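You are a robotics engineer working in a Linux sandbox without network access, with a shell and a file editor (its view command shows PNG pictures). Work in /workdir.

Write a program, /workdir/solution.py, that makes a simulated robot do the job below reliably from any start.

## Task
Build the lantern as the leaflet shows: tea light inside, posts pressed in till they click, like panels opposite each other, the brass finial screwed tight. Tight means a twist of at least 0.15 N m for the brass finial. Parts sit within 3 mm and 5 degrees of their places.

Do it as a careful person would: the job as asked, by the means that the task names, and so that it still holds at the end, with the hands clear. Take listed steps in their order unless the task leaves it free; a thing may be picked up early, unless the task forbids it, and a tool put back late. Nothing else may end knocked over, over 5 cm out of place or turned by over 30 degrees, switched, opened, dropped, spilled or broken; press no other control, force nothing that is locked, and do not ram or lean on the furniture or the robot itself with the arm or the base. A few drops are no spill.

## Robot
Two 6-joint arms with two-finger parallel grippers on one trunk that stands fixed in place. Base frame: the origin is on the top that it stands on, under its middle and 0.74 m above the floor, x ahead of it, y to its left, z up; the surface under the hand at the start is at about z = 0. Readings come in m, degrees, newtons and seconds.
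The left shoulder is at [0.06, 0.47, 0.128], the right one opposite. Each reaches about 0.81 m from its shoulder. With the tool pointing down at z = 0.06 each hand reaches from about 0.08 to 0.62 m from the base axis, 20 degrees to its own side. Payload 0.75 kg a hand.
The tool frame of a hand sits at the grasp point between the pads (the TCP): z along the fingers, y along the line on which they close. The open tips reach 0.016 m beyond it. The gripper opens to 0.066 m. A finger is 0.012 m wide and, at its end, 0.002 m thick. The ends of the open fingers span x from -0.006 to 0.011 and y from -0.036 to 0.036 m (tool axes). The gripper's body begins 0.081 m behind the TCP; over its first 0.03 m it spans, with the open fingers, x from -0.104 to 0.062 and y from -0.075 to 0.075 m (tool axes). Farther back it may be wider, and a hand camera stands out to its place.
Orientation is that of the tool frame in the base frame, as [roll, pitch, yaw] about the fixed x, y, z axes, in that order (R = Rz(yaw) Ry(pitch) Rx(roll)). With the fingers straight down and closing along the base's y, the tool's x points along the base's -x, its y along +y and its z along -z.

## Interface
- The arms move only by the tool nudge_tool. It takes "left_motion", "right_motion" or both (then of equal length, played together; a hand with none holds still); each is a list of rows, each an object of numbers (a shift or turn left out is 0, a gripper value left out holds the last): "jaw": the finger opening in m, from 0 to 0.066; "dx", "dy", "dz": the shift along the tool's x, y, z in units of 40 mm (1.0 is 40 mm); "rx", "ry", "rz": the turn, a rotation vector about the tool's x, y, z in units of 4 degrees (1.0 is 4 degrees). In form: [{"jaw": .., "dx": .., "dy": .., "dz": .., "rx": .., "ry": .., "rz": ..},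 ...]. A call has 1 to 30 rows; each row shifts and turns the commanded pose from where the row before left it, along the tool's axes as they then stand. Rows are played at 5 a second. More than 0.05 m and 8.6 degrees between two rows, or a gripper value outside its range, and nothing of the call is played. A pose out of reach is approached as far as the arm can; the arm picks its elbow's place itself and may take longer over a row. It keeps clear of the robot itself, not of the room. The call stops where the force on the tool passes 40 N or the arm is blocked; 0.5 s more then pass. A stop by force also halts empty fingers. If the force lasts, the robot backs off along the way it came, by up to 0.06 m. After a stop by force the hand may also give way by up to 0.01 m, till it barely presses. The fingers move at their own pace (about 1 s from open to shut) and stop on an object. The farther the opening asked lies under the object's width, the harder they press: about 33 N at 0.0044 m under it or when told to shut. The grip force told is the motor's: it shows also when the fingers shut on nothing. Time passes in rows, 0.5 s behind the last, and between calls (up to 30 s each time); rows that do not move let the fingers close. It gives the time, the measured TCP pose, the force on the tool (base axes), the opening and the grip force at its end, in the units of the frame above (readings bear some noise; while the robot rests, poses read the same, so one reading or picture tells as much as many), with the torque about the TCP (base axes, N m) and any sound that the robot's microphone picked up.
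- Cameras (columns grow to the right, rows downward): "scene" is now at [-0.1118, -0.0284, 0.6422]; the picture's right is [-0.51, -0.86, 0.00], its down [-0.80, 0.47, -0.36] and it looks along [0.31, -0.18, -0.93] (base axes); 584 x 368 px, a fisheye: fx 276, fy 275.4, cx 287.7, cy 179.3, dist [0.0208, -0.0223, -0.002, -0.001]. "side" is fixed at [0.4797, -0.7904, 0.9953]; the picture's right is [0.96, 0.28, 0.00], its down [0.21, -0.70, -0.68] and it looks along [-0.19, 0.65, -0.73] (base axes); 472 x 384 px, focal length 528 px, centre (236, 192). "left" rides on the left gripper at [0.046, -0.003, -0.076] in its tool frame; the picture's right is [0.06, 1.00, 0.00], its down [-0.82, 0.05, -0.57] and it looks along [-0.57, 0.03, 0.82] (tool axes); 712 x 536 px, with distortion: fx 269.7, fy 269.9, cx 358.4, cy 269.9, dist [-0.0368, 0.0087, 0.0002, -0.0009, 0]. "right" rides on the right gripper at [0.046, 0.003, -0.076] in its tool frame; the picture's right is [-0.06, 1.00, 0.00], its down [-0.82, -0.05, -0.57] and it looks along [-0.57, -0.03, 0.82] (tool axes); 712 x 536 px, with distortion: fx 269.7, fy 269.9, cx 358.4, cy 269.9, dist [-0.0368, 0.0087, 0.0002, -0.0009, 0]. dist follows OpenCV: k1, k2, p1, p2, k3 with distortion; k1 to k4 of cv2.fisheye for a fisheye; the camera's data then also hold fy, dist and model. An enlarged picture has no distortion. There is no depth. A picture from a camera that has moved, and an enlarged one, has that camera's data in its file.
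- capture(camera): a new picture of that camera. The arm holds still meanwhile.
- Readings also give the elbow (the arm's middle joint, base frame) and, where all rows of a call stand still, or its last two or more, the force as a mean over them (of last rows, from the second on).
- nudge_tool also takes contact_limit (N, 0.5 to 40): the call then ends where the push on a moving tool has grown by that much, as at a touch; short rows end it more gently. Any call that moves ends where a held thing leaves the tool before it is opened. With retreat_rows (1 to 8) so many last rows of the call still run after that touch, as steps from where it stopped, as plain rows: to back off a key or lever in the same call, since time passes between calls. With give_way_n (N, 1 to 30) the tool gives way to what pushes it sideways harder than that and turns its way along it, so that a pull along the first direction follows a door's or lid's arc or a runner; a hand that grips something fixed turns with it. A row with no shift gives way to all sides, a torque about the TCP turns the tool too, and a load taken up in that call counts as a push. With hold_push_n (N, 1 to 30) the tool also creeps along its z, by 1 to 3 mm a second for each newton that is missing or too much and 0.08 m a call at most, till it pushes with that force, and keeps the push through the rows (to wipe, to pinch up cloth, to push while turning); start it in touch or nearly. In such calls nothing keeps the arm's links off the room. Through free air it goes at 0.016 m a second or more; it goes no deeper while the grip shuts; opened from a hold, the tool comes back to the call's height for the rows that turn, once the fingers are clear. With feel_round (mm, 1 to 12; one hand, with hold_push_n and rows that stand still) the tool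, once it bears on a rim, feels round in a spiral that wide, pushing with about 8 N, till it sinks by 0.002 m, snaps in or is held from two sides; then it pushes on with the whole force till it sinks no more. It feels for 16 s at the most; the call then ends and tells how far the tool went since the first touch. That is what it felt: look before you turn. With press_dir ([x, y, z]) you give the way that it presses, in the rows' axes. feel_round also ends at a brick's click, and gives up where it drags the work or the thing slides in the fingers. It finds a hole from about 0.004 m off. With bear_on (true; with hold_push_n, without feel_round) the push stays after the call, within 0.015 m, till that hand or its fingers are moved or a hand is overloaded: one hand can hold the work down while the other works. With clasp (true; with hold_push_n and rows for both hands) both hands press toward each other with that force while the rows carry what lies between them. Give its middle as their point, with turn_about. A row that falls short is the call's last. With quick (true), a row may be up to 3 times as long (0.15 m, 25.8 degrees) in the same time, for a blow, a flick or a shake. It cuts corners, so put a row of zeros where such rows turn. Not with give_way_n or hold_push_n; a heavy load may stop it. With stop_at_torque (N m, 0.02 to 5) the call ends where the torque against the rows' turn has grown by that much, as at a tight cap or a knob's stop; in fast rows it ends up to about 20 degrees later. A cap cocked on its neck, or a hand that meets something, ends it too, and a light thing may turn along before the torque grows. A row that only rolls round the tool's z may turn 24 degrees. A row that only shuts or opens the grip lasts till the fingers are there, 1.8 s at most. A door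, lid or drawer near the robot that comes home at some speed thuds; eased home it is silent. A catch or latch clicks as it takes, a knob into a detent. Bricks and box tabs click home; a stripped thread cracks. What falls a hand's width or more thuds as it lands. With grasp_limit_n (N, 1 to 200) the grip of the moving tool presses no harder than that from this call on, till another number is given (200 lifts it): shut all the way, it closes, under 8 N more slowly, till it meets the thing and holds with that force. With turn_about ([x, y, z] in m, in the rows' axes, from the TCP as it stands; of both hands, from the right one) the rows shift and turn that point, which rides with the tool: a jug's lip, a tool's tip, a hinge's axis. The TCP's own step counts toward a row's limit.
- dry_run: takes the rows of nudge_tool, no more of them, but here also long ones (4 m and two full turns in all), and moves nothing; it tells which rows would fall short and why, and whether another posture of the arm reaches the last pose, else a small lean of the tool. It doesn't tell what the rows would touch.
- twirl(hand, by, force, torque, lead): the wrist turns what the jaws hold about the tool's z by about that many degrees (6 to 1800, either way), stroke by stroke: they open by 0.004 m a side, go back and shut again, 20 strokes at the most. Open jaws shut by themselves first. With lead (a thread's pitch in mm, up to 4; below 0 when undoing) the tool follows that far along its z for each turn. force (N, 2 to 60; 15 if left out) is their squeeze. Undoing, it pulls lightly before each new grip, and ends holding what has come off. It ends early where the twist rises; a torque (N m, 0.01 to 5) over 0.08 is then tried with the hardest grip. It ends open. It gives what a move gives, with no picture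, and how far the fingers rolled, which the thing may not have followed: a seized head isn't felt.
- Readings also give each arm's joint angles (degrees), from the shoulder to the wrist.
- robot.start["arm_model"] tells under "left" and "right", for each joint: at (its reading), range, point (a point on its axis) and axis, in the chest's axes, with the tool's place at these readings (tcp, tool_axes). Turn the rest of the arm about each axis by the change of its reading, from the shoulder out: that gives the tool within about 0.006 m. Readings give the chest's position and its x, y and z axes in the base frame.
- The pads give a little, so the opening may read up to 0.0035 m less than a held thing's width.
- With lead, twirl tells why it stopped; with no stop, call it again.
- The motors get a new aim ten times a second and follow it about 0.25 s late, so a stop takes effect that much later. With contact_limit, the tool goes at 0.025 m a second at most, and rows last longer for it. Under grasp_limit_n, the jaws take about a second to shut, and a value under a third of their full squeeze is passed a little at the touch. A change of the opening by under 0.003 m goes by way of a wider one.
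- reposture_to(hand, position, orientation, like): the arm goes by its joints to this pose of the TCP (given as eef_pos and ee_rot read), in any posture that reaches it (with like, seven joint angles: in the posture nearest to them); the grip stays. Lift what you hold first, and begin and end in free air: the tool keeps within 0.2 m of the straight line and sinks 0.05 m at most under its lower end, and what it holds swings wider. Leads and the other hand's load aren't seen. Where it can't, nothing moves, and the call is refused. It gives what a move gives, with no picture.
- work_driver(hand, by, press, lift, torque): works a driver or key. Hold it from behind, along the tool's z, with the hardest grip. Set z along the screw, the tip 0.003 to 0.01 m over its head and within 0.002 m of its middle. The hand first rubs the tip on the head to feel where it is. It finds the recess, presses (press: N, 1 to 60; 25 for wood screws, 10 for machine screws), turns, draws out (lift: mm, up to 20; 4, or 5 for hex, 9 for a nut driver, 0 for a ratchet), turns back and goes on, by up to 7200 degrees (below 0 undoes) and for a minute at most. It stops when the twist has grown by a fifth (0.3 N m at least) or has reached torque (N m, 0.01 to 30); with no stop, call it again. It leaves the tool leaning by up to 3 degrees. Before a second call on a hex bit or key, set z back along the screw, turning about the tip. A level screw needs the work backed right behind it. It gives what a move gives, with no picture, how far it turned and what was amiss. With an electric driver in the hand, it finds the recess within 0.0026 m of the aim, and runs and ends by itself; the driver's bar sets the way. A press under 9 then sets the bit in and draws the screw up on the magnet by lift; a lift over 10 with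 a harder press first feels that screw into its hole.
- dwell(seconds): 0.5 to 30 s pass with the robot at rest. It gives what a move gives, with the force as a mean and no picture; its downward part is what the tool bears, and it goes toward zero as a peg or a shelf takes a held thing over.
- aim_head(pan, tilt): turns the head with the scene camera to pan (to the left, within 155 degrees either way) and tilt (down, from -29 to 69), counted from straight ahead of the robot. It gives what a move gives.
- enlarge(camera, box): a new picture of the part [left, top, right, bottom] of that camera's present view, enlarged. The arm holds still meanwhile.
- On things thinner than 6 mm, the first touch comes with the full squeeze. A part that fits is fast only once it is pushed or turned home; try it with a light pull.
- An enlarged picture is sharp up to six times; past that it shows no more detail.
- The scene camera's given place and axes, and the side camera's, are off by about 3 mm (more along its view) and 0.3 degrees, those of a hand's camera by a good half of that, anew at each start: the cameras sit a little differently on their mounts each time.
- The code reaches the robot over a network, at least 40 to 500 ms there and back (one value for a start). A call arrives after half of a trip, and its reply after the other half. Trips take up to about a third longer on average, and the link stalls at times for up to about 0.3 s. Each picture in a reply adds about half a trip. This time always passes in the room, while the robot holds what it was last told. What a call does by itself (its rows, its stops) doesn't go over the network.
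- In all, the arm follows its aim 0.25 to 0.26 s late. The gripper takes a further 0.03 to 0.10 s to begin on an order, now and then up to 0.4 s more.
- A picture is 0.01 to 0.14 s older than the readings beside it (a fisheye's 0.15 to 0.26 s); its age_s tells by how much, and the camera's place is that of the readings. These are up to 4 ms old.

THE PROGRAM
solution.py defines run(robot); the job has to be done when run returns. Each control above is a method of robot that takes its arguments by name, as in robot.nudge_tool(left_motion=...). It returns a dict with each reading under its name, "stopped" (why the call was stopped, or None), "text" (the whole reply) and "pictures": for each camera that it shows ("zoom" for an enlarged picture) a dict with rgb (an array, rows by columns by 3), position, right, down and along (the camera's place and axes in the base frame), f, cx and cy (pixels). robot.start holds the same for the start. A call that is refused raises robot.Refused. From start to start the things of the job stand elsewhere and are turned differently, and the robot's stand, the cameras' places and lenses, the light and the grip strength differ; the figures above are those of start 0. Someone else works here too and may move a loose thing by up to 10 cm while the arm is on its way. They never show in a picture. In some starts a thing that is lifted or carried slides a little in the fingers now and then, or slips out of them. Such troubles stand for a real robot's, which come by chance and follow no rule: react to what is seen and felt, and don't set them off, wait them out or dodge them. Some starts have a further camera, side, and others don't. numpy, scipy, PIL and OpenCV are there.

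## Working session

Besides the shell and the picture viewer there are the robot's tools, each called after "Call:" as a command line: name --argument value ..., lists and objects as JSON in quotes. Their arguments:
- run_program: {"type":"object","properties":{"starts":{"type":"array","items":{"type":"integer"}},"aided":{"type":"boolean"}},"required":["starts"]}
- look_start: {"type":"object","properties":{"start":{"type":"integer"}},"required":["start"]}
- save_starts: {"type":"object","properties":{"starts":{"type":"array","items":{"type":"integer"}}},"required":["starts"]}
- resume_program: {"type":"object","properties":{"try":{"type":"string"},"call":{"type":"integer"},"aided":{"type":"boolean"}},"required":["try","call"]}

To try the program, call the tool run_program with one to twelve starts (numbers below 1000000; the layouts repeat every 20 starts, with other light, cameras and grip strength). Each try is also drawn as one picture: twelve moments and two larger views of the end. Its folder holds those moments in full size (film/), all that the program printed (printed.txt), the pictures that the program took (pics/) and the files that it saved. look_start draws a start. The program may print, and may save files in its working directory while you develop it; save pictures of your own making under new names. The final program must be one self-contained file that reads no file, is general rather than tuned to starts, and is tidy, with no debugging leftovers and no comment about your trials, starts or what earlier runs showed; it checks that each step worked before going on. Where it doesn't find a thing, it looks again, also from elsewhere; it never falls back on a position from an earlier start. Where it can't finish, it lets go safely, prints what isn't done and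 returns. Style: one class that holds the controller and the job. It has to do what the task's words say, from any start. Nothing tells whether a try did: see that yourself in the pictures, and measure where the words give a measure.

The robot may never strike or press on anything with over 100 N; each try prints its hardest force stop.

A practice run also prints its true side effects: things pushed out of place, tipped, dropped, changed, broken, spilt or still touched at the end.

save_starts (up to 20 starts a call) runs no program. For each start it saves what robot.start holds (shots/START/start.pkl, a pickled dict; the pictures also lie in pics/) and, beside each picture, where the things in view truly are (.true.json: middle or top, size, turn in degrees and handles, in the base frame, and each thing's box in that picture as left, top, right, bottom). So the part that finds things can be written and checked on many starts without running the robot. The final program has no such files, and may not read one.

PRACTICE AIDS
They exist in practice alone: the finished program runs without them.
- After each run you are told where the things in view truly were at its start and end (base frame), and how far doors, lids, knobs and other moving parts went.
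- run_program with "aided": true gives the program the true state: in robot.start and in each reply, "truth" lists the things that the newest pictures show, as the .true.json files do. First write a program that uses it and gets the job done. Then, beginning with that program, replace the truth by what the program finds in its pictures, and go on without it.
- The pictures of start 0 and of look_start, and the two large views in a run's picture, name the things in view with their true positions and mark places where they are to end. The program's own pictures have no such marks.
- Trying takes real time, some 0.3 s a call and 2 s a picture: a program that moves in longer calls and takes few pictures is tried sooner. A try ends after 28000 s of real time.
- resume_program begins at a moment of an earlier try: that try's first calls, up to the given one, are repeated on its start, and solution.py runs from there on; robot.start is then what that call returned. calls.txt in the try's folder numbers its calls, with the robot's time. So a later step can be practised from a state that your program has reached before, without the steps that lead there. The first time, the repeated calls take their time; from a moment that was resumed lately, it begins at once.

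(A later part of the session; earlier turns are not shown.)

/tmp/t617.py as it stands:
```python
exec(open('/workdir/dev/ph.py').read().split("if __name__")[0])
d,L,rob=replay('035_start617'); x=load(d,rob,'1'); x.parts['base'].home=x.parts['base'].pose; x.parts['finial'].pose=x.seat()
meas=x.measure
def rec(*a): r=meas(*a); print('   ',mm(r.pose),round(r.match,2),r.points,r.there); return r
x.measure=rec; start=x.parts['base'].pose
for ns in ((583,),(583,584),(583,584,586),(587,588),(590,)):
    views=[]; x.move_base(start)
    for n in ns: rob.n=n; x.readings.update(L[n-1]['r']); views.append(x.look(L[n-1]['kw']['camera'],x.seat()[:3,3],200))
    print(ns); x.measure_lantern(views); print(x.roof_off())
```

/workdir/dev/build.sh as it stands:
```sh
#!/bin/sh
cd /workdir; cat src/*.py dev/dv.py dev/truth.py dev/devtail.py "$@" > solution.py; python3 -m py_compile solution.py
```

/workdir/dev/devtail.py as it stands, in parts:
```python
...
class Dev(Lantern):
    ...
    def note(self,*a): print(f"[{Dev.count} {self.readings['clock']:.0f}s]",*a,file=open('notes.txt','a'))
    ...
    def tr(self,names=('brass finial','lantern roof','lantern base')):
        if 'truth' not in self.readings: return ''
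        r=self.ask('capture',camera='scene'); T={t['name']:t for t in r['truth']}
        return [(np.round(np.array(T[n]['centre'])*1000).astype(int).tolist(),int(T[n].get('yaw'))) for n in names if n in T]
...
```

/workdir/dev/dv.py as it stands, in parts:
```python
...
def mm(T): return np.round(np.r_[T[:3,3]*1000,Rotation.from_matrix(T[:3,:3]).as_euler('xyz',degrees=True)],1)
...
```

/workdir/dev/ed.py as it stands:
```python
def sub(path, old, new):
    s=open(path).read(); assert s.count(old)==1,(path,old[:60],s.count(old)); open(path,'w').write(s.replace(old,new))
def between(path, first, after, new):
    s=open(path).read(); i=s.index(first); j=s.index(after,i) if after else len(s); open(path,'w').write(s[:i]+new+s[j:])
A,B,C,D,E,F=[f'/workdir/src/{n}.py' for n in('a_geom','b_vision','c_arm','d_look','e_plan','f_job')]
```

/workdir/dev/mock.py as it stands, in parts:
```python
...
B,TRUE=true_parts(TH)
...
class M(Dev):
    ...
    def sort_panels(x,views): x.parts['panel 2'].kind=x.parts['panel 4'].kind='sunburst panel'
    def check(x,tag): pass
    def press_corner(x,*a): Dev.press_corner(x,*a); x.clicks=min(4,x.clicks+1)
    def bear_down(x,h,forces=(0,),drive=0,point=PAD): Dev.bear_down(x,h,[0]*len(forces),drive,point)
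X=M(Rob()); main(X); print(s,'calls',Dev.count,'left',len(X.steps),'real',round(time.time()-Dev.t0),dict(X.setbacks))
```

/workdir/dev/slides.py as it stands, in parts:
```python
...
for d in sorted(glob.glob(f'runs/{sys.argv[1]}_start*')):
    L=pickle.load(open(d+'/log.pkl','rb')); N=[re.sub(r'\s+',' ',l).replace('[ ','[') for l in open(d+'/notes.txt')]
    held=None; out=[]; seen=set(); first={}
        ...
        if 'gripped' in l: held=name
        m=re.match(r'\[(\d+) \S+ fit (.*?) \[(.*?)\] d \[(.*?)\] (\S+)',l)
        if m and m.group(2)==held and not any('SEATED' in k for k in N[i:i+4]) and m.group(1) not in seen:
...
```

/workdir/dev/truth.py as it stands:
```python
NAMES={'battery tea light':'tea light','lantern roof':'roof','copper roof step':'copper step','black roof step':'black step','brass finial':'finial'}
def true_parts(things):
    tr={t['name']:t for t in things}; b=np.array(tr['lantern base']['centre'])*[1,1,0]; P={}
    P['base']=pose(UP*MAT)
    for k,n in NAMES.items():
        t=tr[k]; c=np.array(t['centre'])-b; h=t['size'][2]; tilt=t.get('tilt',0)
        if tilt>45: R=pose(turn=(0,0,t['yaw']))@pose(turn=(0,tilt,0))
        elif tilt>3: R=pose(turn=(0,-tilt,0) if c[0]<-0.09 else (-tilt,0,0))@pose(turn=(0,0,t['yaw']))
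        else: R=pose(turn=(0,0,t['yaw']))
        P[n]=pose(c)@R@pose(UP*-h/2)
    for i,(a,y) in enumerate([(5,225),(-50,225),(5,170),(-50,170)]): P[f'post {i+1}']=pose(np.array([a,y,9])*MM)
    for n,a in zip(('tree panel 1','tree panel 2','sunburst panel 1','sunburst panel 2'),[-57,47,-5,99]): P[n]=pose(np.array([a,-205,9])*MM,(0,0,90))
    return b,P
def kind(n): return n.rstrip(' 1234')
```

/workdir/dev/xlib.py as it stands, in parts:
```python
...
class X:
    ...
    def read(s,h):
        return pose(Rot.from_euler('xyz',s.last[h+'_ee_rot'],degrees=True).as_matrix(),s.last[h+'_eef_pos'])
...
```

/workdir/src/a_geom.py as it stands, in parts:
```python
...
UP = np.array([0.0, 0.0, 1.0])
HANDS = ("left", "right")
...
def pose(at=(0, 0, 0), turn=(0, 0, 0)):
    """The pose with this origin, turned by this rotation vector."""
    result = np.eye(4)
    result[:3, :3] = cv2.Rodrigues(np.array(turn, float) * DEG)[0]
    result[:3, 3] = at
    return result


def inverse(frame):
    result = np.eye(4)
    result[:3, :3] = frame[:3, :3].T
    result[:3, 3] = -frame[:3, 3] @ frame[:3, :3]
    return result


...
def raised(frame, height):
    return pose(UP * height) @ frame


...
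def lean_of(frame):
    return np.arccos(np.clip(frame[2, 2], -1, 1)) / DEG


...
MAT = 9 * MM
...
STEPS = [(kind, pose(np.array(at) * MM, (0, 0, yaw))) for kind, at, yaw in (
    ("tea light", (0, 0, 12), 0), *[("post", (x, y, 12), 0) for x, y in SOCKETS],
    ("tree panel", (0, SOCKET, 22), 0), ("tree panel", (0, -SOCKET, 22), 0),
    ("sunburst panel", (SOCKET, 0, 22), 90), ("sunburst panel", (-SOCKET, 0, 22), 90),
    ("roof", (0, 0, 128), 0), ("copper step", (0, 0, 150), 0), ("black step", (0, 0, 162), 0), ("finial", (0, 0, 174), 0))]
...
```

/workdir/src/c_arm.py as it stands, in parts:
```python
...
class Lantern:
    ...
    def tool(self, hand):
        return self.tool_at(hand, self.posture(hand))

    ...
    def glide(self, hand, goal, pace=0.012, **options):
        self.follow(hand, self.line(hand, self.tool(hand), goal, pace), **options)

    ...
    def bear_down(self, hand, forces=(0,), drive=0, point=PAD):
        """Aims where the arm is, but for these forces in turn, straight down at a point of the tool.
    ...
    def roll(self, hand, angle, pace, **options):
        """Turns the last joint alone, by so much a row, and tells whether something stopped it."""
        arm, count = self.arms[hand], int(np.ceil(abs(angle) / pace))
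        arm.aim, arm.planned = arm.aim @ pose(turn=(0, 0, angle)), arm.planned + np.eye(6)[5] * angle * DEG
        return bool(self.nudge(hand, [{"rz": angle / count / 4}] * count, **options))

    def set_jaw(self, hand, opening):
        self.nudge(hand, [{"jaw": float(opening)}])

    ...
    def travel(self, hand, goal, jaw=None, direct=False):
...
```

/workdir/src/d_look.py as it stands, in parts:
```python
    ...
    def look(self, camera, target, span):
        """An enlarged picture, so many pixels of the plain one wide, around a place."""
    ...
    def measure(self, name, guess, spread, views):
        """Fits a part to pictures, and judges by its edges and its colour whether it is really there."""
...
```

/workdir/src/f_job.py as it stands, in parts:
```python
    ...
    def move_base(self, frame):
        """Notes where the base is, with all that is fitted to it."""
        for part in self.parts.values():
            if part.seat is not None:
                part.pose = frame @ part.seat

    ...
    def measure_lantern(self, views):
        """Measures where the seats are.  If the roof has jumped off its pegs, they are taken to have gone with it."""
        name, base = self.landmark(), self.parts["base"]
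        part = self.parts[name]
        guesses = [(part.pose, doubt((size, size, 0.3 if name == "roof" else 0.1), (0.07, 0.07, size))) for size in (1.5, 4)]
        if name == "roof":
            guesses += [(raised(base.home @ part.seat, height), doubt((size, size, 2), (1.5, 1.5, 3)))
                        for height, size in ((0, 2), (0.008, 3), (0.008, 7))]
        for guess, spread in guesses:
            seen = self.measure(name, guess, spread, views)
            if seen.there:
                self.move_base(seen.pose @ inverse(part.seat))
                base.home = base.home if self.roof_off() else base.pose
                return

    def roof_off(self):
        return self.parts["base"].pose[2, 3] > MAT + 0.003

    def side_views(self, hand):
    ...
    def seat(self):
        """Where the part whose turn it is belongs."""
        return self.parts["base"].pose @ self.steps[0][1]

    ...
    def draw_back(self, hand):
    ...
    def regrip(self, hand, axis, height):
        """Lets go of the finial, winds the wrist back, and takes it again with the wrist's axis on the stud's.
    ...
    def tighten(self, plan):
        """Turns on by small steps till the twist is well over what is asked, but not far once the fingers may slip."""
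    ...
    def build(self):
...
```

```bash
cd /workdir; python3 - <<'EOF'
exec(open('/workdir/dev/ed.py').read())
sub(F,'''        for guess, spread in guesses:
            seen = self.measure(name, guess, spread, views)
            if seen.there:
                self.move_base(seen.pose @ inverse(part.seat))
                base.home = base.home if self.roof_off() else base.pose
                return

    def roof_off(self):
        return self.parts["base"].pose[2, 3] > MAT + 0.003
''','''        fits = []
        for guess, spread in guesses:
            if not any(seen.there and seen.match > 0.3 for seen in fits):
                fits.append(self.measure(name, guess, spread, views))
        seen = max(fits, key=lambda each: each.there + each.match + 0.03 * (each is fits[0]))
        if seen.there:
            self.move_base(seen.pose @ inverse(part.seat))
            base.home = base.home if self.roof_off() else base.pose

    def roof_off(self):
        frame = self.parts["base"].pose
        return frame[2, 3] > MAT + 0.004 or lean_of(frame) > 2.5
''')
import re,glob,numpy as np
for nm in('base','roof'):
    v=[]
    for d in glob.glob('runs/035_start*'):
        if '617' in d: continue
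        on=nm=='base'; last=None
        for l in open(d+'/notes.txt'):
            if l.strip().endswith('checkpoint 3'): on=nm=='roof'
            m=re.match(r'\[(\d+) \S+ fit '+nm+r' .*\] (\S+) \S+ (\d+)',l)
            if m and on and m.group(1)!=last: v.append(float(m.group(2))); last=m.group(1)
    print(nm,len(v),np.percentile(v,[0,1,5,25,50,75]))
EOF
OMP_NUM_THREADS=1 python3 /tmp/t617.py | head -5
cat > dev/main.py <<'EOF'
def main(x):
    x.seat=lambda: x.parts["base"].pose @ (x.steps or STEPS[-1:])[0][1]
    screw=x.screw; click=x.click_posts; state={'done':False}
    def spy(plan):
        x.fplan=plan; screw(plan)
    x.screw=spy
    def cycles():
        plan=x.fplan; hand=plan.hand; tool=plan.goal@plan.grip; other=HANDS[hand=='left']
        def where(tag):
            x.note('STAGE',tag,x.tr(('lantern roof',)))
        for k in range(9):
            if x.roof_off(): x.note('EVENT',k); return
            x.travel(hand,raised(tool,0.015),0.05)
            x.regrip(hand,tool[:3,2],0.0248)
            x.bear_down(hand,(4,))
            if k==8:
                t=x.tool(hand); a=np.random.default_rng(int(x.readings['clock'])).random()*6.28; side=np.array([np.cos(a),np.sin(a),0])*0.008
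                x.glide(hand,raised(t,0.013),0.004,gain=0); x.glide(hand,pose(side+UP*0.013)@t,0.004,gain=0); x.glide(hand,pose(side+UP*0.008)@t,0.003,gain=0)
                x.note('FORCED')
            else:
                x.roll(hand,60,8,stop_at_torque=0.05) if False else None
                x.twist=0; x.setbacks['slips']=0; x.tighten(plan); x.twist=max(x.twist,0.2)
            x.bear_down(hand); where('eased'); x.set_jaw(hand,0.039); where('open'); x.draw_back(hand); where('back')
            x.measure_lantern([x.look(hand,x.seat()[:3,3],520),x.look('scene',x.seat()[:3,3],110)])
            x.note('CYCLE',k,mm(x.parts['roof'].pose),x.roof_off())
    def click_posts():
        if not state['done']:
            state['done']=True; x.note('BUILT',x.clicks,dict(x.setbacks),round(x.twist,2),x.tr(('lantern roof','copper roof step','black roof step')))
            try: cycles()
            except Mishap as m:
                x.note('CYCLES FAILED',m); hand=x.fplan.hand; x.arms[hand].held=None; x.set_jaw(hand,0.05); x.draw_back(hand)
        click()
    x.click_posts=click_posts
    x.build(); x.note('END',x.clicks,len(x.steps),dict(x.setbacks),round(x.twist,2))
EOF
```

```text
base 583 [0.24 0.25 0.27 0.29 0.31 0.34]
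roof 309 [0.28 0.29 0.31 0.36 0.41 0.45]
(583,)
    [ -1.5   2.8 136.6   0.   -0.1   0.3] 0.25 255 True
    [ -1.5   2.9 136.7   0.   -0.1   0.3] 0.25 255 True
    [ -0.8   5.8 145.1  -0.6  -0.9   0.4] 0.4 260 True
True
```

```bash
cd /workdir; python3 - <<'EOF'
exec(open('/workdir/dev/ed.py').read())
M='/workdir/dev/main.py'
sub(M,"                x.roll(hand,60,8,stop_at_torque=0.05) if False else None\n","                x.roll(hand,-45,8)\n")
sub(M,"        for k in range(9):\n","        globals()['STROKE']=100\n        for k in range(9):\n")
EOF
sh dev/build.sh dev/main.py; export OMP_NUM_THREADS=1; (python3 dev/mock.py 1 & python3 dev/mock.py 3 0.05 2; wait); grep -h "CYCLE\|MISHAP\|CRASH\|END\|Error\|FORCED" /tmp/mock/1/notes.txt /tmp/mock/3/notes.txt | cut -c1-150; tail -n 12 /tmp/mock/1/notes.txt | cut -c1-150
```

```text
3 calls 556 left 0 real 46 {'slips': np.int64(0)}
1 calls 561 left 0 real 53 {'slips': np.int64(0)}
[378 378s] CYCLE 0 [  0.  -0. 136.   0.   0.   0.] False
[399 399s] CYCLE 1 [  0.  -0. 136.   0.   0.   0.] False
[421 421s] CYCLE 2 [  0.  -0. 136.   0.   0.   0.] False
[442 442s] CYCLE 3 [  0.  -0. 136.   0.   0.   0.] False
[463 463s] CYCLE 4 [  0.  -0. 136.   0.   0.   0.] False
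[484 484s] CYCLE 5 [  0.  -0. 136.   0.   0.   0.] False
[506 506s] CYCLE 6 [  0.  -0. 136.   0.   0.   0.] False
[528 528s] CYCLE 7 [  0.  -0. 136.   0.   0.   0.] False
[540 540s] FORCED
[543 543s] CYCLE 8 [  0.  -0. 136.   0.   0.   0.] False
[561 561s] END 4 0 {'slips': np.int64(0)} 0.27
[377 377s] CYCLE 0 [  0.   0. 136.   0.   0.   0.] False
[399 399s] CYCLE 1 [  0.   0. 136.   0.   0.   0.] False
[419 419s] CYCLE 2 [  0.   0. 136.   0.   0.   0.] False
[441 441s] CYCLE 3 [  0.   0. 136.   0.   0.   0.] False
[462 462s] CYCLE 4 [  0.   0. 136.   0.   0.   0.] False
[484 484s] CYCLE 5 [  0.   0. 136.   0.   0.   0.] False
[505 505s] CYCLE 6 [  0.   0. 136.   0.   0.   0.] False
[525 525s] CYCLE 7 [  0.   0. 136.   0.   0.   0.] False
[537 537s] FORCED
[540 540s] CYCLE 8 [  0.   0. 136.   0.   0.   0.] False
[556 556s] END 4 0 {'slips': np.int64(0)} 0.25
[548 548s] near [ 0.  0. -0.] [-0.  0. -0.]
[549 549s]  tapped 0.007 0
[549 549s] PRESS (-1, -1) right [ -45.   -44.   163.1 -180.     0.   -90. ] 0.9 1
[551 551s] near [ 0.  0. -0.] [-0.  0. -0.]
[552 552s]  tapped 0.007 1
[552 552s] PRESS (1, 1) left [ 46.   45.  163.1 180.    0.  180. ] 1.4 2
[556 556s] near [0. 0. 0.] [-0. -0.  0.]
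[557 557s]  tapped 0.007 2
[557 557s] PRESS (-1, 1) left [-45.   44.  163.1 180.    0.   90. ] 0.9 3
[559 559s] near [0. 0. 0.] [ 0. -0.  0.]
[560 560s]  tapped 0.007 3
[561 561s] END 4 0 {'slips': np.int64(0)} 0.27
```

```bash
cd /workdir; python3 - <<'EOF'
exec(open('/workdir/dev/ed.py').read())
sub('/workdir/dev/mock.py',"    def check(x,tag): pass\n","    def check(x,tag): pass\n    def note(x,*a):\n        Dev.note(x,*a)\n        if a[0]=='FORCED': TRUE['roof']=pose((0.004,0.005,0.009))@TRUE['roof']\n")
EOF
export OMP_NUM_THREADS=1; (python3 dev/mock.py 7 & python3 dev/mock.py 2; wait); for s in 7 2; do awk '/FORCED/{f=1} f' /tmp/mock/$s/notes.txt | grep -v near | cut -c1-150 | head -n 14; done
```

```text
2 calls 578 left 0 real 54 {'slips': np.int64(1)}
7 calls 543 left 0 real 60 {'shifts': 1, 'slips': np.int64(0)}
[508 508s] FORCED
[509 509s] STAGE eased 
[510 510s] STAGE open 
[511 511s] STAGE back 
[511 511s] CYCLE 8 [  4.   5. 145.   0.   0.   0.] True
[511 511s] PLAN roof left [  4.    6.4 173.5 180.   15.   90. ] 0.0
[516 516s] gripped [ 0.1 -0.2  0.4 -0.1 -0.  -0. ] 0.056
[520 520s] TRY roof 0.008 [-0.4 -0.2 10.4 -0.  -0.1 -0.1] [ 0. -0.  1. -0. -0. -0.] [0.4, -1.2, 0.5] IN
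[521 521s] down -1 [ 0. -0. -1. -0. -0. -0.] [0.4, -1.2, 0.5]
[524 524s] SEATED roof [ 0. -0. -1.  0.  0.  0.] True
[524 524s] PRESS (1, -1) right [ 46.  -45.  163.1 180.    0.  180. ] 1.7 0
[530 530s]  tapped 0.007 0
[530 530s] PRESS (-1, -1) right [ -45.   -44.   162.1 -180.     0.   -90. ] 0.9 1
[533 533s]  tapped 0.007 1
[548 548s] FORCED
[549 549s] STAGE eased 
[550 550s] STAGE open 
[551 551s] STAGE back 
[551 551s] CYCLE 8 [  4.   5. 145.   0.   0.   0.] True
[551 551s] PLAN roof left [  4.    6.4 173.5 180.   15.   90. ] 0.1
[555 555s] gripped [-0.  0.  0. -0.  0. -0.] 0.056
[559 559s] TRY roof 0.008 [-0.3 -0.2  9.9  0.  -0.1 -0.1] [-0. -0.  1.  0. -0. -0.] [-1.0, 0.4, 1.0] IN
[560 560s] down -1 [ 0.  0. -1. -0.  0. -0.] [-1.0, 0.4, 1.0]
[563 563s] SEATED roof [-0.  0. -1.  0.  0.  0.] True
[563 563s] PRESS (1, -1) left [ 45.  -46.  163.1 180.    0.   90. ] 0.9 0
[568 568s]  tapped 0.007 0
[568 568s] PRESS (-1, -1) left [-45.  -46.  162.1 180.    0.   90. ] 0.9 1
[571 571s]  tapped 0.007 1
```

Call:
run_program --starts '[600,603,606,608,609,612,614,618,617,611,613,615]' --aided true

```text
start 600: the program ran to its end; ended at 1830 s after 955 calls; force stops 0; side effects: none; picture: runs/036_start600/film.png
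truly, at the start (base frame, m): battery tea light middle [0.275, 0.234, 0.029], turned -39.0 degrees; copper tree panel middle [0.208, -0.25, 0.061], turned -90.0 degrees; gold sunburst panel middle [0.26, -0.25, 0.061], turned -90.0 degrees; copper tree panel middle [0.312, -0.25, 0.061], turned -90.0 degrees; gold sunburst panel middle [0.364, -0.25, 0.061], turned -90.0 degrees; lantern roof middle [0.402, 0.165, 0.038], turned -179.0 degrees; copper roof step middle [0.434, -0.092, 0.015], turned -108.0 degrees; black roof step middle [0.403, -0.208, 0.015], turned -126.0 degrees; grooved post middle [0.215, 0.125, 0.071], turned -90.0 degrees; grooved post middle [0.27, 0.125, 0.071], turned -90.0 degrees; grooved post middle [0.215, 0.18, 0.071], turned -90.0 degrees; grooved post middle [0.27, 0.18, 0.071], turned -90.0 degrees; brass finial middle [0.139, -0.082, 0.018], turned -174.0 degrees; lantern base middle [0.265, -0.045, 0.02], turned -90.0 degrees; lantern project board middle [0.315, -0.045, 0.015], turned -90.0 degrees; red t-shirt middle [0.4, 0.379, 0.039]
truly, at the end (base frame, m): battery tea light middle [0.265, -0.045, 0.041], turned -8.0 degrees; copper tree panel middle [0.265, 0.003, 0.083], turned 179.0 degrees; gold sunburst panel middle [0.312, -0.046, 0.083], turned -91.0 degrees; copper tree panel middle [0.264, -0.093, 0.083], turned 179.0 degrees; gold sunburst panel middle [0.217, -0.045, 0.083], turned -91.0 degrees; lantern roof middle [0.264, -0.045, 0.165], turned 89.0 degrees; copper roof step middle [0.263, -0.044, 0.164], turned -91.0 degrees; black roof step middle [0.264, -0.045, 0.176], turned 176.0 degrees; grooved post middle [0.312, -0.094, 0.083], turned -91.0 degrees; grooved post middle [0.216, -0.092, 0.083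], turned -91.0 degrees; grooved post middle [0.313, 0.002, 0.083], turned 179.0 degrees; grooved post middle [0.217, 0.004, 0.083], turned -91.0 degrees; brass finial middle [0.264, -0.045, 0.2], turned 58.0 degrees; blue t-shirt middle [0.409, -0.459, 0.038]; red t-shirt middle [0.4, 0.379, 0.039]; grey shirt tray middle [0.405, -0.465, 0.025], turned -90.0 degrees
real 3547

start 603: the program ran to its end; ended at 1696 s after 926 calls; force stops 0; side effects: none; picture: runs/036_start603/film.png
truly, at the start (base frame, m): battery tea light middle [0.416, -0.076, 0.029], turned 41.0 degrees; copper tree panel middle [0.208, -0.25, 0.061], turned -90.0 degrees; gold sunburst panel middle [0.26, -0.25, 0.061], turned -90.0 degrees; copper tree panel middle [0.312, -0.25, 0.061], turned -90.0 degrees; gold sunburst panel middle [0.364, -0.25, 0.061], turned -90.0 degrees; lantern roof middle [0.376, 0.122, 0.038], turned 8.0 degrees; copper roof step middle [0.388, 0.0, 0.015], turned -118.0 degrees; black roof step middle [0.401, -0.242, 0.015], turned -169.0 degrees; grooved post middle [0.215, 0.125, 0.071], turned -90.0 degrees; grooved post middle [0.27, 0.125, 0.071], turned -90.0 degrees; grooved post middle [0.215, 0.18, 0.071], turned -90.0 degrees; grooved post middle [0.27, 0.18, 0.071], turned -90.0 degrees; brass finial middle [0.398, -0.332, 0.027], turned -35.0 degrees; lantern base middle [0.265, -0.045, 0.02], turned -90.0 degrees; lantern project board middle [0.315, -0.045, 0.015], turned -90.0 degrees; lantern leaflet middle [0.575, -0.045, 0.133], turned -90.0 degrees
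truly, at the end (base frame, m): battery tea light middle [0.264, -0.046, 0.041], turned 54.0 degrees; copper tree panel middle [0.265, 0.002, 0.083], turned 179.0 degrees; gold sunburst panel middle [0.312, -0.047, 0.083], turned -91.0 degrees; copper tree panel middle [0.263, -0.094, 0.083], turned 179.0 degrees; gold sunburst panel middle [0.216, -0.045, 0.083], turned -91.0 degrees; lantern roof middle [0.265, -0.046, 0.165], turned -1.0 degrees; copper roof step middle [0.265, -0.047, 0.164], turned -92.0 degrees; black roof step middle [0.264, -0.046, 0.176], turned 86.0 degrees; grooved post middle [0.311, -0.095, 0.083], turned -91.0 degrees; grooved post middle [0.215, -0.093, 0.083], turned -91.0 degrees; grooved post middle [0.313, 0.001, 0.083], turned 179.0 degrees; grooved post middle [0.217, 0.003, 0.083], turned -91.0 degrees; brass finial middle [0.265, -0.046, 0.2], turned -44.0 degrees; blue t-shirt middle [0.409, -0.459, 0.038]; red t-shirt middle [0.4, 0.379, 0.039]; grey shirt tray middle [0.405, -0.465, 0.025], turned -90.0 degrees
real 3442

start 606: the program ran to its end; ended at 1683 s after 957 calls; force stops 0; side effects: none; picture: runs/036_start606/film.png
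truly, at the start (base frame, m): battery tea light middle [0.15, -0.075, 0.025], turned -85.0 degrees; copper tree panel middle [0.208, -0.2, 0.061], turned -90.0 degrees; gold sunburst panel middle [0.26, -0.2, 0.061], turned -90.0 degrees; copper tree panel middle [0.312, -0.2, 0.061], turned -90.0 degrees; gold sunburst panel middle [0.364, -0.2, 0.061], turned -90.0 degrees; lantern roof middle [0.382, 0.193, 0.038], turned 17.0 degrees; copper roof step middle [0.432, -0.041, 0.015], turned -100.0 degrees; black roof step middle [0.251, -0.111, 0.015], turned -102.0 degrees; grooved post middle [0.215, 0.175, 0.071], turned -90.0 degrees; grooved post middle [0.27, 0.175, 0.071], turned -90.0 degrees; grooved post middle [0.215, 0.23, 0.071], turned -90.0 degrees; grooved post middle [0.27, 0.23, 0.071], turned -90.0 degrees; brass finial middle [0.444, -0.244, 0.027], turned -99.0 degrees; lantern base middle [0.265, 0.005, 0.02], turned -90.0 degrees; lantern project board middle [0.315, 0.005, 0.015], turned -90.0 degrees; lantern leaflet middle [0.575, 0.005, 0.133], turned -90.0 degrees
truly, at the end (base frame, m): battery tea light middle [0.266, 0.0, 0.041], turned -13.0 degrees; copper tree panel middle [0.269, 0.049, 0.083], turned -3.0 degrees; gold sunburst panel middle [0.314, -0.001, 0.083], turned -93.0 degrees; copper tree panel middle [0.264, -0.047, 0.083], turned 177.0 degrees; gold sunburst panel middle [0.219, 0.003, 0.083], turned -93.0 degrees; lantern roof middle [0.267, 0.0, 0.165], turned -3.0 degrees; copper roof step middle [0.267, 0.001, 0.164], turned -93.0 degrees; black roof step middle [0.267, 0.001, 0.176], turned 176.0 degrees; grooved post middle [0.216, -0.045, 0.083], turned 177.0 degrees; grooved post middle [0.221, 0.051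, 0.083], turned 177.0 degrees; grooved post middle [0.312, -0.049, 0.083], turned 177.0 degrees; grooved post middle [0.317, 0.046, 0.083], turned -93.0 degrees; brass finial middle [0.267, 0.0, 0.2], turned 71.0 degrees; red t-shirt middle [0.4, 0.429, 0.039]; blue t-shirt middle [0.409, -0.409, 0.038]; grey shirt tray middle [0.405, -0.415, 0.025], turned -90.0 degrees
real 3345

start 608: the program ran to its end; ended at 1375 s after 867 calls; force stops 0; side effects: none; picture: runs/036_start608/film.png
truly, at the start (base frame, m): battery tea light middle [0.361, 0.158, 0.029], turned 1.0 degrees; copper tree panel middle [0.208, -0.15, 0.061], turned -90.0 degrees; gold sunburst panel middle [0.26, -0.15, 0.061], turned -90.0 degrees; copper tree panel middle [0.312, -0.15, 0.061], turned -90.0 degrees; gold sunburst panel middle [0.364, -0.15, 0.061], turned -90.0 degrees; lantern roof middle [0.387, 0.277, 0.038], turned -87.0 degrees; copper roof step middle [0.413, -0.116, 0.015], turned 174.0 degrees; black roof step middle [0.447, 0.146, 0.015], turned 10.0 degrees; grooved post middle [0.215, 0.225, 0.071], turned -90.0 degrees; grooved post middle [0.27, 0.225, 0.071], turned -90.0 degrees; grooved post middle [0.215, 0.28, 0.071], turned -90.0 degrees; grooved post middle [0.27, 0.28, 0.071], turned -90.0 degrees; brass finial middle [0.358, -0.074, 0.027], turned 99.0 degrees; lantern base middle [0.265, 0.055, 0.02], turned -90.0 degrees; lantern project board middle [0.315, 0.055, 0.015], turned -90.0 degrees; lantern leaflet middle [0.575, 0.055, 0.133], turned -90.0 degrees
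truly, at the end (base frame, m): battery tea light middle [0.265, 0.061, 0.041], turned -16.0 degrees; copper tree panel middle [0.266, 0.108, 0.083], turned 0.0 degrees; gold sunburst panel middle [0.313, 0.059, 0.083], turned -91.0 degrees; copper tree panel middle [0.265, 0.012, 0.083], turned 179.0 degrees; gold sunburst panel middle [0.218, 0.06, 0.083], turned -91.0 degrees; lantern roof middle [0.265, 0.06, 0.165], turned 179.0 degrees; copper roof step middle [0.265, 0.06, 0.164], turned -91.0 degrees; black roof step middle [0.265, 0.06, 0.176], turned -91.0 degrees; grooved post middle [0.217, 0.012, 0.083], turned 179.0 degrees; grooved post middle [0.218, 0.108, 0.083], turned 179.0 degrees; grooved post middle [0.313, 0.011, 0.083], turned 179.0 degrees; grooved post middle [0.314, 0.107, 0.083], turned -91.0 degrees; brass finial middle [0.265, 0.06, 0.2], turned 76.0 degrees; red t-shirt middle [0.4, 0.479, 0.039]; blue t-shirt middle [0.409, -0.36, 0.038]; grey shirt tray middle [0.405, -0.365, 0.025], turned -90.0 degrees
real 2783

start 609: the program ran to its end; ended at 1599 s after 953 calls; force stops 0; side effects: none; picture: runs/036_start609/film.png
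truly, at the start (base frame, m): battery tea light middle [0.149, -0.069, 0.025], turned -149.0 degrees; copper tree panel middle [0.208, -0.15, 0.061], turned -90.0 degrees; gold sunburst panel middle [0.26, -0.15, 0.061], turned -90.0 degrees; copper tree panel middle [0.312, -0.15, 0.061], turned -90.0 degrees; gold sunburst panel middle [0.364, -0.15, 0.061], turned -90.0 degrees; lantern roof middle [0.37, 0.252, 0.038], turned -1.0 degrees; copper roof step middle [0.438, 0.062, 0.015], turned -1.0 degrees; black roof step middle [0.203, 0.334, 0.015], turned 51.0 degrees; grooved post middle [0.215, 0.225, 0.071], turned -90.0 degrees; grooved post middle [0.27, 0.225, 0.071], turned -90.0 degrees; grooved post middle [0.215, 0.28, 0.071], turned -90.0 degrees; grooved post middle [0.27, 0.28, 0.071], turned -90.0 degrees; brass finial middle [0.451, -0.191, 0.027], turned 152.0 degrees; lantern base middle [0.265, 0.055, 0.02], turned -90.0 degrees; lantern project board middle [0.315, 0.055, 0.015], turned -90.0 degrees; lantern leaflet middle [0.581, 0.068, 0.133], turned -90.0 degrees
truly, at the end (base frame, m): battery tea light middle [0.264, 0.055, 0.041], turned 133.0 degrees; copper tree panel middle [0.264, 0.102, 0.083], turned -1.0 degrees; gold sunburst panel middle [0.312, 0.054, 0.083], turned -91.0 degrees; copper tree panel middle [0.263, 0.007, 0.083], turned 179.0 degrees; gold sunburst panel middle [0.216, 0.055, 0.083], turned -91.0 degrees; lantern roof middle [0.265, 0.055, 0.165], turned -91.0 degrees; copper roof step middle [0.264, 0.055, 0.164], turned -91.0 degrees; black roof step middle [0.265, 0.055, 0.176], turned 87.0 degrees; grooved post middle [0.312, 0.102, 0.083], turned 180.0 degrees; grooved post middle [0.216, 0.103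, 0.083], turned -91.0 degrees; grooved post middle [0.312, 0.006, 0.083], turned -90.0 degrees; grooved post middle [0.216, 0.007, 0.083], turned -90.0 degrees; brass finial middle [0.265, 0.055, 0.2], turned -165.0 degrees; red t-shirt middle [0.4, 0.479, 0.039]; blue t-shirt middle [0.409, -0.36, 0.038]; white shirt tray middle [0.405, 0.475, 0.025], turned -90.0 degrees
real 3283

start 612: the program ran to its end; ended at 1614 s after 903 calls; force stops 0; side effects: none; picture: runs/036_start612/film.png
truly, at the start (base frame, m): battery tea light middle [0.098, 0.114, 0.024], turned -135.0 degrees; copper tree panel middle [0.158, -0.15, 0.061], turned -90.0 degrees; gold sunburst panel middle [0.21, -0.15, 0.061], turned -90.0 degrees; copper tree panel middle [0.262, -0.15, 0.061], turned -90.0 degrees; gold sunburst panel middle [0.314, -0.15, 0.061], turned -90.0 degrees; lantern roof middle [0.337, 0.277, 0.038], turned -87.0 degrees; copper roof step middle [0.113, -0.173, 0.015], turned -53.0 degrees; black roof step middle [0.138, 0.348, 0.015], turned -118.0 degrees; grooved post middle [0.165, 0.225, 0.071], turned -90.0 degrees; grooved post middle [0.22, 0.225, 0.071], turned -90.0 degrees; grooved post middle [0.165, 0.28, 0.071], turned -90.0 degrees; grooved post middle [0.22, 0.28, 0.071], turned -90.0 degrees; brass finial middle [0.174, 0.187, 0.027], turned -10.0 degrees; lantern project board middle [0.265, 0.055, 0.015], turned -90.0 degrees; lantern leaflet middle [0.529, 0.077, 0.133], turned -91.0 degrees; lantern base middle [0.215, 0.055, 0.02], turned -90.0 degrees
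truly, at the end (base frame, m): battery tea light middle [0.215, 0.054, 0.041], turned -62.0 degrees; copper tree panel middle [0.216, 0.103, 0.083], turned -1.0 degrees; gold sunburst panel middle [0.263, 0.055, 0.083], turned -91.0 degrees; copper tree panel middle [0.214, 0.007, 0.083], turned 179.0 degrees; gold sunburst panel middle [0.167, 0.056, 0.083], turned -91.0 degrees; lantern roof middle [0.215, 0.055, 0.165], turned 179.0 degrees; copper roof step middle [0.216, 0.055, 0.164], turned -1.0 degrees; black roof step middle [0.215, 0.055, 0.176], turned -93.0 degrees; grooved post middle [0.264, 0.102, 0.083], turned 179.0 degrees; grooved post middle [0.168, 0.104, 0.083], turned -91.0 degrees; grooved post middle [0.166, 0.008, 0.083], turned -91.0 degrees; grooved post middle [0.262, 0.006, 0.083], turned -91.0 degrees; brass finial middle [0.215, 0.055, 0.2], turned 147.0 degrees; red t-shirt middle [0.35, 0.479, 0.039]; blue t-shirt middle [0.359, -0.36, 0.038]; grey shirt tray middle [0.355, -0.365, 0.025], turned -90.0 degrees
real 3185

start 614: the program ran to its end; ended at 1721 s after 964 calls; force stops 0; side effects: none; picture: runs/036_start614/film.png
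truly, at the start (base frame, m): battery tea light middle [0.316, -0.054, 0.029], turned 127.0 degrees; copper tree panel middle [0.208, -0.15, 0.061], turned -90.0 degrees; gold sunburst panel middle [0.26, -0.15, 0.061], turned -90.0 degrees; copper tree panel middle [0.312, -0.15, 0.061], turned -90.0 degrees; gold sunburst panel middle [0.364, -0.15, 0.061], turned -90.0 degrees; lantern roof middle [0.387, 0.277, 0.038], turned -87.0 degrees; copper roof step middle [0.082, -0.13, 0.006], turned -33.0 degrees; black roof step middle [0.38, 0.102, 0.015], turned -118.0 degrees; grooved post middle [0.215, 0.225, 0.071], turned -90.0 degrees; grooved post middle [0.27, 0.225, 0.071], turned -90.0 degrees; grooved post middle [0.215, 0.28, 0.071], turned -90.0 degrees; grooved post middle [0.27, 0.28, 0.071], turned -90.0 degrees; brass finial middle [0.427, -0.197, 0.027], turned 3.0 degrees; lantern base middle [0.265, 0.055, 0.02], turned -90.0 degrees; lantern project board middle [0.315, 0.055, 0.015], turned -90.0 degrees; lantern leaflet middle [0.579, 0.063, 0.133], turned -91.0 degrees
truly, at the end (base frame, m): battery tea light middle [0.265, 0.055, 0.041], turned 126.0 degrees; copper tree panel middle [0.265, 0.104, 0.083], turned -1.0 degrees; gold sunburst panel middle [0.312, 0.055, 0.083], turned -91.0 degrees; copper tree panel middle [0.263, 0.008, 0.083], turned 179.0 degrees; gold sunburst panel middle [0.217, 0.057, 0.083], turned -91.0 degrees; lantern roof middle [0.264, 0.056, 0.165], turned 179.0 degrees; copper roof step middle [0.264, 0.057, 0.164], turned -1.0 degrees; black roof step middle [0.264, 0.056, 0.176], turned -92.0 degrees; grooved post middle [0.216, 0.009, 0.083], turned 179.0 degrees; grooved post middle [0.217, 0.105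, 0.083], turned 179.0 degrees; grooved post middle [0.312, 0.007, 0.083], turned 179.0 degrees; grooved post middle [0.313, 0.103, 0.083], turned -91.0 degrees; brass finial middle [0.264, 0.056, 0.2], turned -63.0 degrees; red t-shirt middle [0.4, 0.479, 0.039]; blue t-shirt middle [0.409, -0.359, 0.038]; white shirt tray middle [0.405, 0.475, 0.025], turned -90.0 degrees
real 3415

start 618: the program ran to its end; ended at 1619 s after 929 calls; force stops 0; side effects: none; picture: runs/036_start618/film.png
truly, at the start (base frame, m): battery tea light middle [0.05, 0.203, 0.025], turned 64.0 degrees; copper tree panel middle [0.108, -0.25, 0.061], turned -90.0 degrees; gold sunburst panel middle [0.16, -0.25, 0.061], turned -90.0 degrees; copper tree panel middle [0.212, -0.25, 0.061], turned -90.0 degrees; gold sunburst panel middle [0.264, -0.25, 0.061], turned -90.0 degrees; lantern roof middle [0.287, 0.177, 0.038], turned -87.0 degrees; copper roof step middle [0.319, -0.183, 0.015], turned 64.0 degrees; black roof step middle [0.031, -0.131, 0.006], turned -49.0 degrees; grooved post middle [0.115, 0.125, 0.071], turned -90.0 degrees; grooved post middle [0.17, 0.125, 0.071], turned -90.0 degrees; grooved post middle [0.115, 0.18, 0.071], turned -90.0 degrees; grooved post middle [0.17, 0.18, 0.071], turned -90.0 degrees; brass finial middle [0.152, -0.165, 0.027], turned -95.0 degrees; lantern leaflet middle [0.481, -0.035, 0.133], turned -90.0 degrees; lantern project board middle [0.215, -0.045, 0.015], turned -90.0 degrees; lantern base middle [0.165, -0.045, 0.02], turned -90.0 degrees
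truly, at the end (base frame, m): battery tea light middle [0.165, -0.047, 0.041], turned 136.0 degrees; copper tree panel middle [0.164, 0.002, 0.083], turned 180.0 degrees; gold sunburst panel middle [0.212, -0.046, 0.083], turned -90.0 degrees; copper tree panel middle [0.164, -0.094, 0.083], turned 179.0 degrees; gold sunburst panel middle [0.116, -0.046, 0.083], turned -90.0 degrees; lantern roof middle [0.164, -0.046, 0.165], turned -90.0 degrees; copper roof step middle [0.164, -0.045, 0.164], turned 89.0 degrees; black roof step middle [0.164, -0.045, 0.176], turned 177.0 degrees; grooved post middle [0.212, -0.094, 0.083], turned -90.0 degrees; grooved post middle [0.116, -0.094, 0.083], turned -90.0 degrees; grooved post middle [0.212, 0.002, 0.083], turned 180.0 degrees; grooved post middle [0.116, 0.002, 0.083], turned 180.0 degrees; brass finial middle [0.164, -0.046, 0.2], turned -63.0 degrees; blue t-shirt middle [0.309, -0.46, 0.038]; red t-shirt middle [0.3, 0.379, 0.039]; grey shirt tray middle [0.305, -0.465, 0.025], turned -90.0 degrees
real 3258

start 617: the program ran to its end; ended at 1667 s after 1056 calls; force stops 0; side effects: none; picture: runs/036_start617/film.png
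truly, at the start (base frame, m): battery tea light middle [0.168, 0.154, 0.029], turned 153.0 degrees; copper tree panel middle [0.208, -0.2, 0.061], turned -90.0 degrees; gold sunburst panel middle [0.26, -0.2, 0.061], turned -90.0 degrees; copper tree panel middle [0.312, -0.2, 0.061], turned -90.0 degrees; gold sunburst panel middle [0.364, -0.2, 0.061], turned -90.0 degrees; lantern roof middle [0.387, 0.227, 0.038], turned -87.0 degrees; copper roof step middle [0.272, 0.115, 0.015], turned -153.0 degrees; black roof step middle [0.365, -0.002, 0.015], turned 165.0 degrees; grooved post middle [0.215, 0.175, 0.071], turned -90.0 degrees; grooved post middle [0.27, 0.175, 0.071], turned -90.0 degrees; grooved post middle [0.215, 0.23, 0.071], turned -90.0 degrees; grooved post middle [0.27, 0.23, 0.071], turned -90.0 degrees; brass finial middle [0.356, 0.1, 0.027], turned 0.0 degrees; lantern base middle [0.265, 0.005, 0.02], turned -90.0 degrees; lantern project board middle [0.315, 0.005, 0.015], turned -90.0 degrees; lantern leaflet middle [0.575, 0.005, 0.133], turned -90.0 degrees
truly, at the end (base frame, m): battery tea light middle [0.266, 0.007, 0.041], turned 93.0 degrees; copper tree panel middle [0.266, 0.055, 0.083], turned -1.0 degrees; gold sunburst panel middle [0.313, 0.006, 0.083], turned -91.0 degrees; copper tree panel middle [0.265, -0.041, 0.083], turned 179.0 degrees; gold sunburst panel middle [0.217, 0.007, 0.083], turned -91.0 degrees; lantern roof middle [0.265, 0.006, 0.165], turned 179.0 degrees; copper roof step middle [0.265, 0.006, 0.164], turned -92.0 degrees; black roof step middle [0.265, 0.006, 0.176], turned 86.0 degrees; grooved post middle [0.314, 0.054, 0.083], turned 180.0 degrees; grooved post middle [0.218, 0.055,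 0.083], turned -90.0 degrees; grooved post middle [0.313, -0.042, 0.083], turned -91.0 degrees; grooved post middle [0.217, -0.041, 0.083], turned -91.0 degrees; brass finial middle [0.265, 0.006, 0.2], turned -133.0 degrees; red t-shirt middle [0.4, 0.429, 0.039]; blue t-shirt middle [0.409, -0.409, 0.038]; grey shirt tray middle [0.405, -0.415, 0.025], turned -90.0 degrees
real 3408

start 611: the program ran to its end; ended at 1660 s after 981 calls; force stops 0; side effects: none; picture: runs/036_start611/film.png
truly, at the start (base frame, m): battery tea light middle [0.359, -0.111, 0.029], turned 45.0 degrees; copper tree panel middle [0.258, -0.2, 0.061], turned -90.0 degrees; gold sunburst panel middle [0.31, -0.2, 0.061], turned -90.0 degrees; copper tree panel middle [0.362, -0.2, 0.061], turned -90.0 degrees; gold sunburst panel middle [0.414, -0.2, 0.061], turned -90.0 degrees; lantern roof middle [0.437, 0.227, 0.038], turned -87.0 degrees; copper roof step middle [0.418, -0.043, 0.015], turned -94.0 degrees; black roof step middle [0.466, -0.202, 0.015], turned -153.0 degrees; grooved post middle [0.265, 0.175, 0.071], turned -90.0 degrees; grooved post middle [0.32, 0.175, 0.071], turned -90.0 degrees; grooved post middle [0.265, 0.23, 0.071], turned -90.0 degrees; grooved post middle [0.32, 0.23, 0.071], turned -90.0 degrees; brass finial middle [0.098, -0.186, 0.018], turned -168.0 degrees; lantern base middle [0.315, 0.005, 0.02], turned -90.0 degrees; lantern project board middle [0.365, 0.005, 0.015], turned -90.0 degrees; lantern leaflet middle [0.625, 0.005, 0.133], turned -90.0 degrees
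truly, at the end (base frame, m): battery tea light middle [0.32, -0.007, 0.041], turned 141.0 degrees; copper tree panel middle [0.326, 0.046, 0.084], turned -7.0 degrees; gold sunburst panel middle [0.367, -0.012, 0.084], turned -97.0 degrees; copper tree panel middle [0.314, -0.054, 0.084], turned 174.0 degrees; gold sunburst panel middle [0.272, 0.0, 0.084], turned -97.0 degrees; lantern roof middle [0.318, -0.01, 0.17], turned 174.0 degrees; copper roof step middle [0.318, -0.01, 0.169], turned -6.0 degrees; black roof step middle [0.318, -0.011, 0.181], turned -96.0 degrees; grooved post middle [0.266, -0.049, 0.084], turned 173.0 degrees; grooved post middle [0.277, 0.051, 0.084], turned 173.0 degrees; grooved post middle [0.361, -0.059, 0.083], turned 173.0 degrees; grooved post middle [0.374, 0.04, 0.084], turned -97.0 degrees; brass finial middle [0.318, -0.013, 0.205], turned -67.0 degrees; red t-shirt middle [0.45, 0.429, 0.039]; blue t-shirt middle [0.459, -0.41, 0.038]; grey shirt tray middle [0.455, -0.415, 0.025], turned -90.0 degrees
Stopped: the roof is nowhere to be seen. Not done: roof.
real 3111

start 613: the program ran to its end; ended at 1253 s after 703 calls; force stops 0; side effects: none; picture: runs/036_start613/film.png
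truly, at the start (base frame, m): battery tea light middle [0.176, -0.099, 0.029], turned -177.0 degrees; copper tree panel middle [0.208, -0.2, 0.061], turned -90.0 degrees; gold sunburst panel middle [0.26, -0.2, 0.061], turned -90.0 degrees; copper tree panel middle [0.312, -0.2, 0.061], turned -90.0 degrees; gold sunburst panel middle [0.364, -0.2, 0.061], turned -90.0 degrees; lantern roof middle [0.387, 0.227, 0.038], turned -87.0 degrees; copper roof step middle [0.409, 0.117, 0.015], turned 0.0 degrees; black roof step middle [0.153, -0.01, 0.012], turned -51.0 degrees; grooved post middle [0.215, 0.175, 0.071], turned -90.0 degrees; grooved post middle [0.27, 0.175, 0.071], turned -90.0 degrees; grooved post middle [0.215, 0.23, 0.071], turned -90.0 degrees; grooved post middle [0.27, 0.23, 0.071], turned -90.0 degrees; brass finial middle [0.34, -0.117, 0.027], turned 87.0 degrees; lantern base middle [0.265, 0.005, 0.02], turned -90.0 degrees; lantern project board middle [0.315, 0.005, 0.015], turned -90.0 degrees; lantern leaflet middle [0.575, 0.005, 0.133], turned -90.0 degrees
truly, at the end (base frame, m): battery tea light middle [0.264, 0.004, 0.041], turned -174.0 degrees; copper tree panel middle [0.265, 0.052, 0.083], turned -1.0 degrees; gold sunburst panel middle [0.312, 0.003, 0.083], turned -90.0 degrees; copper tree panel middle [0.264, -0.044, 0.083], turned 179.0 degrees; gold sunburst panel middle [0.217, 0.005, 0.083], turned -91.0 degrees; lantern roof middle [0.264, 0.004, 0.165], turned 180.0 degrees; copper roof step middle [0.264, 0.003, 0.164], turned -1.0 degrees; black roof step middle [0.264, 0.003, 0.176], turned -1.0 degrees; grooved post middle [0.313, 0.052, 0.083], turned 180.0 degrees; grooved post middle [0.217, 0.052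, 0.083], turned -90.0 degrees; grooved post middle [0.312, -0.044, 0.083], turned -90.0 degrees; grooved post middle [0.216, -0.044, 0.083], turned -91.0 degrees; brass finial middle [0.264, 0.004, 0.2], turned -42.0 degrees; red t-shirt middle [0.4, 0.429, 0.039]; blue t-shirt middle [0.409, -0.409, 0.038]; grey shirt tray middle [0.405, -0.415, 0.025], turned -90.0 degrees
real 2522

start 615: the program ran to its end; ended at 1423 s after 986 calls; force stops 0; side effects: none; picture: runs/036_start615/film.png
truly, at the start (base frame, m): battery tea light middle [0.161, 0.231, 0.02], turned -85.0 degrees; copper tree panel middle [0.258, -0.2, 0.061], turned -90.0 degrees; gold sunburst panel middle [0.31, -0.2, 0.061], turned -90.0 degrees; copper tree panel middle [0.362, -0.2, 0.061], turned -90.0 degrees; gold sunburst panel middle [0.414, -0.2, 0.061], turned -90.0 degrees; lantern roof middle [0.437, 0.227, 0.038], turned -87.0 degrees; copper roof step middle [0.478, 0.007, 0.015], turned 151.0 degrees; black roof step middle [0.34, 0.269, 0.015], turned -170.0 degrees; grooved post middle [0.265, 0.175, 0.071], turned -90.0 degrees; grooved post middle [0.32, 0.175, 0.071], turned -90.0 degrees; grooved post middle [0.265, 0.23, 0.071], turned -90.0 degrees; grooved post middle [0.32, 0.23, 0.071], turned -90.0 degrees; brass finial middle [0.238, 0.12, 0.027], turned 159.0 degrees; lantern base middle [0.315, 0.005, 0.02], turned -90.0 degrees; lantern project board middle [0.365, 0.005, 0.015], turned -90.0 degrees; red t-shirt middle [0.45, 0.429, 0.039]
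truly, at the end (base frame, m): battery tea light middle [0.315, 0.007, 0.041], turned -87.0 degrees; copper tree panel middle [0.315, 0.054, 0.083], turned -1.0 degrees; gold sunburst panel middle [0.363, 0.005, 0.083], turned -91.0 degrees; copper tree panel middle [0.314, -0.042, 0.083], turned 179.0 degrees; gold sunburst panel middle [0.267, 0.006, 0.083], turned -91.0 degrees; lantern roof middle [0.315, 0.006, 0.165], turned 180.0 degrees; copper roof step middle [0.315, 0.007, 0.164], turned 87.0 degrees; black roof step middle [0.315, 0.007, 0.176], turned 175.0 degrees; grooved post middle [0.363, 0.053, 0.083], turned 179.0 degrees; grooved post middle [0.267, 0.055, 0.083], turned -91.0 degrees; grooved post middle [0.362, -0.043, 0.083], turned -91.0 degrees; grooved post middle [0.266, -0.041, 0.083], turned -91.0 degrees; brass finial middle [0.315, 0.006, 0.2], turned 43.0 degrees; blue t-shirt middle [0.459, -0.41, 0.038]; red t-shirt middle [0.45, 0.429, 0.039]; grey shirt tray middle [0.455, -0.415, 0.025], turned -90.0 degrees
real 3138
```

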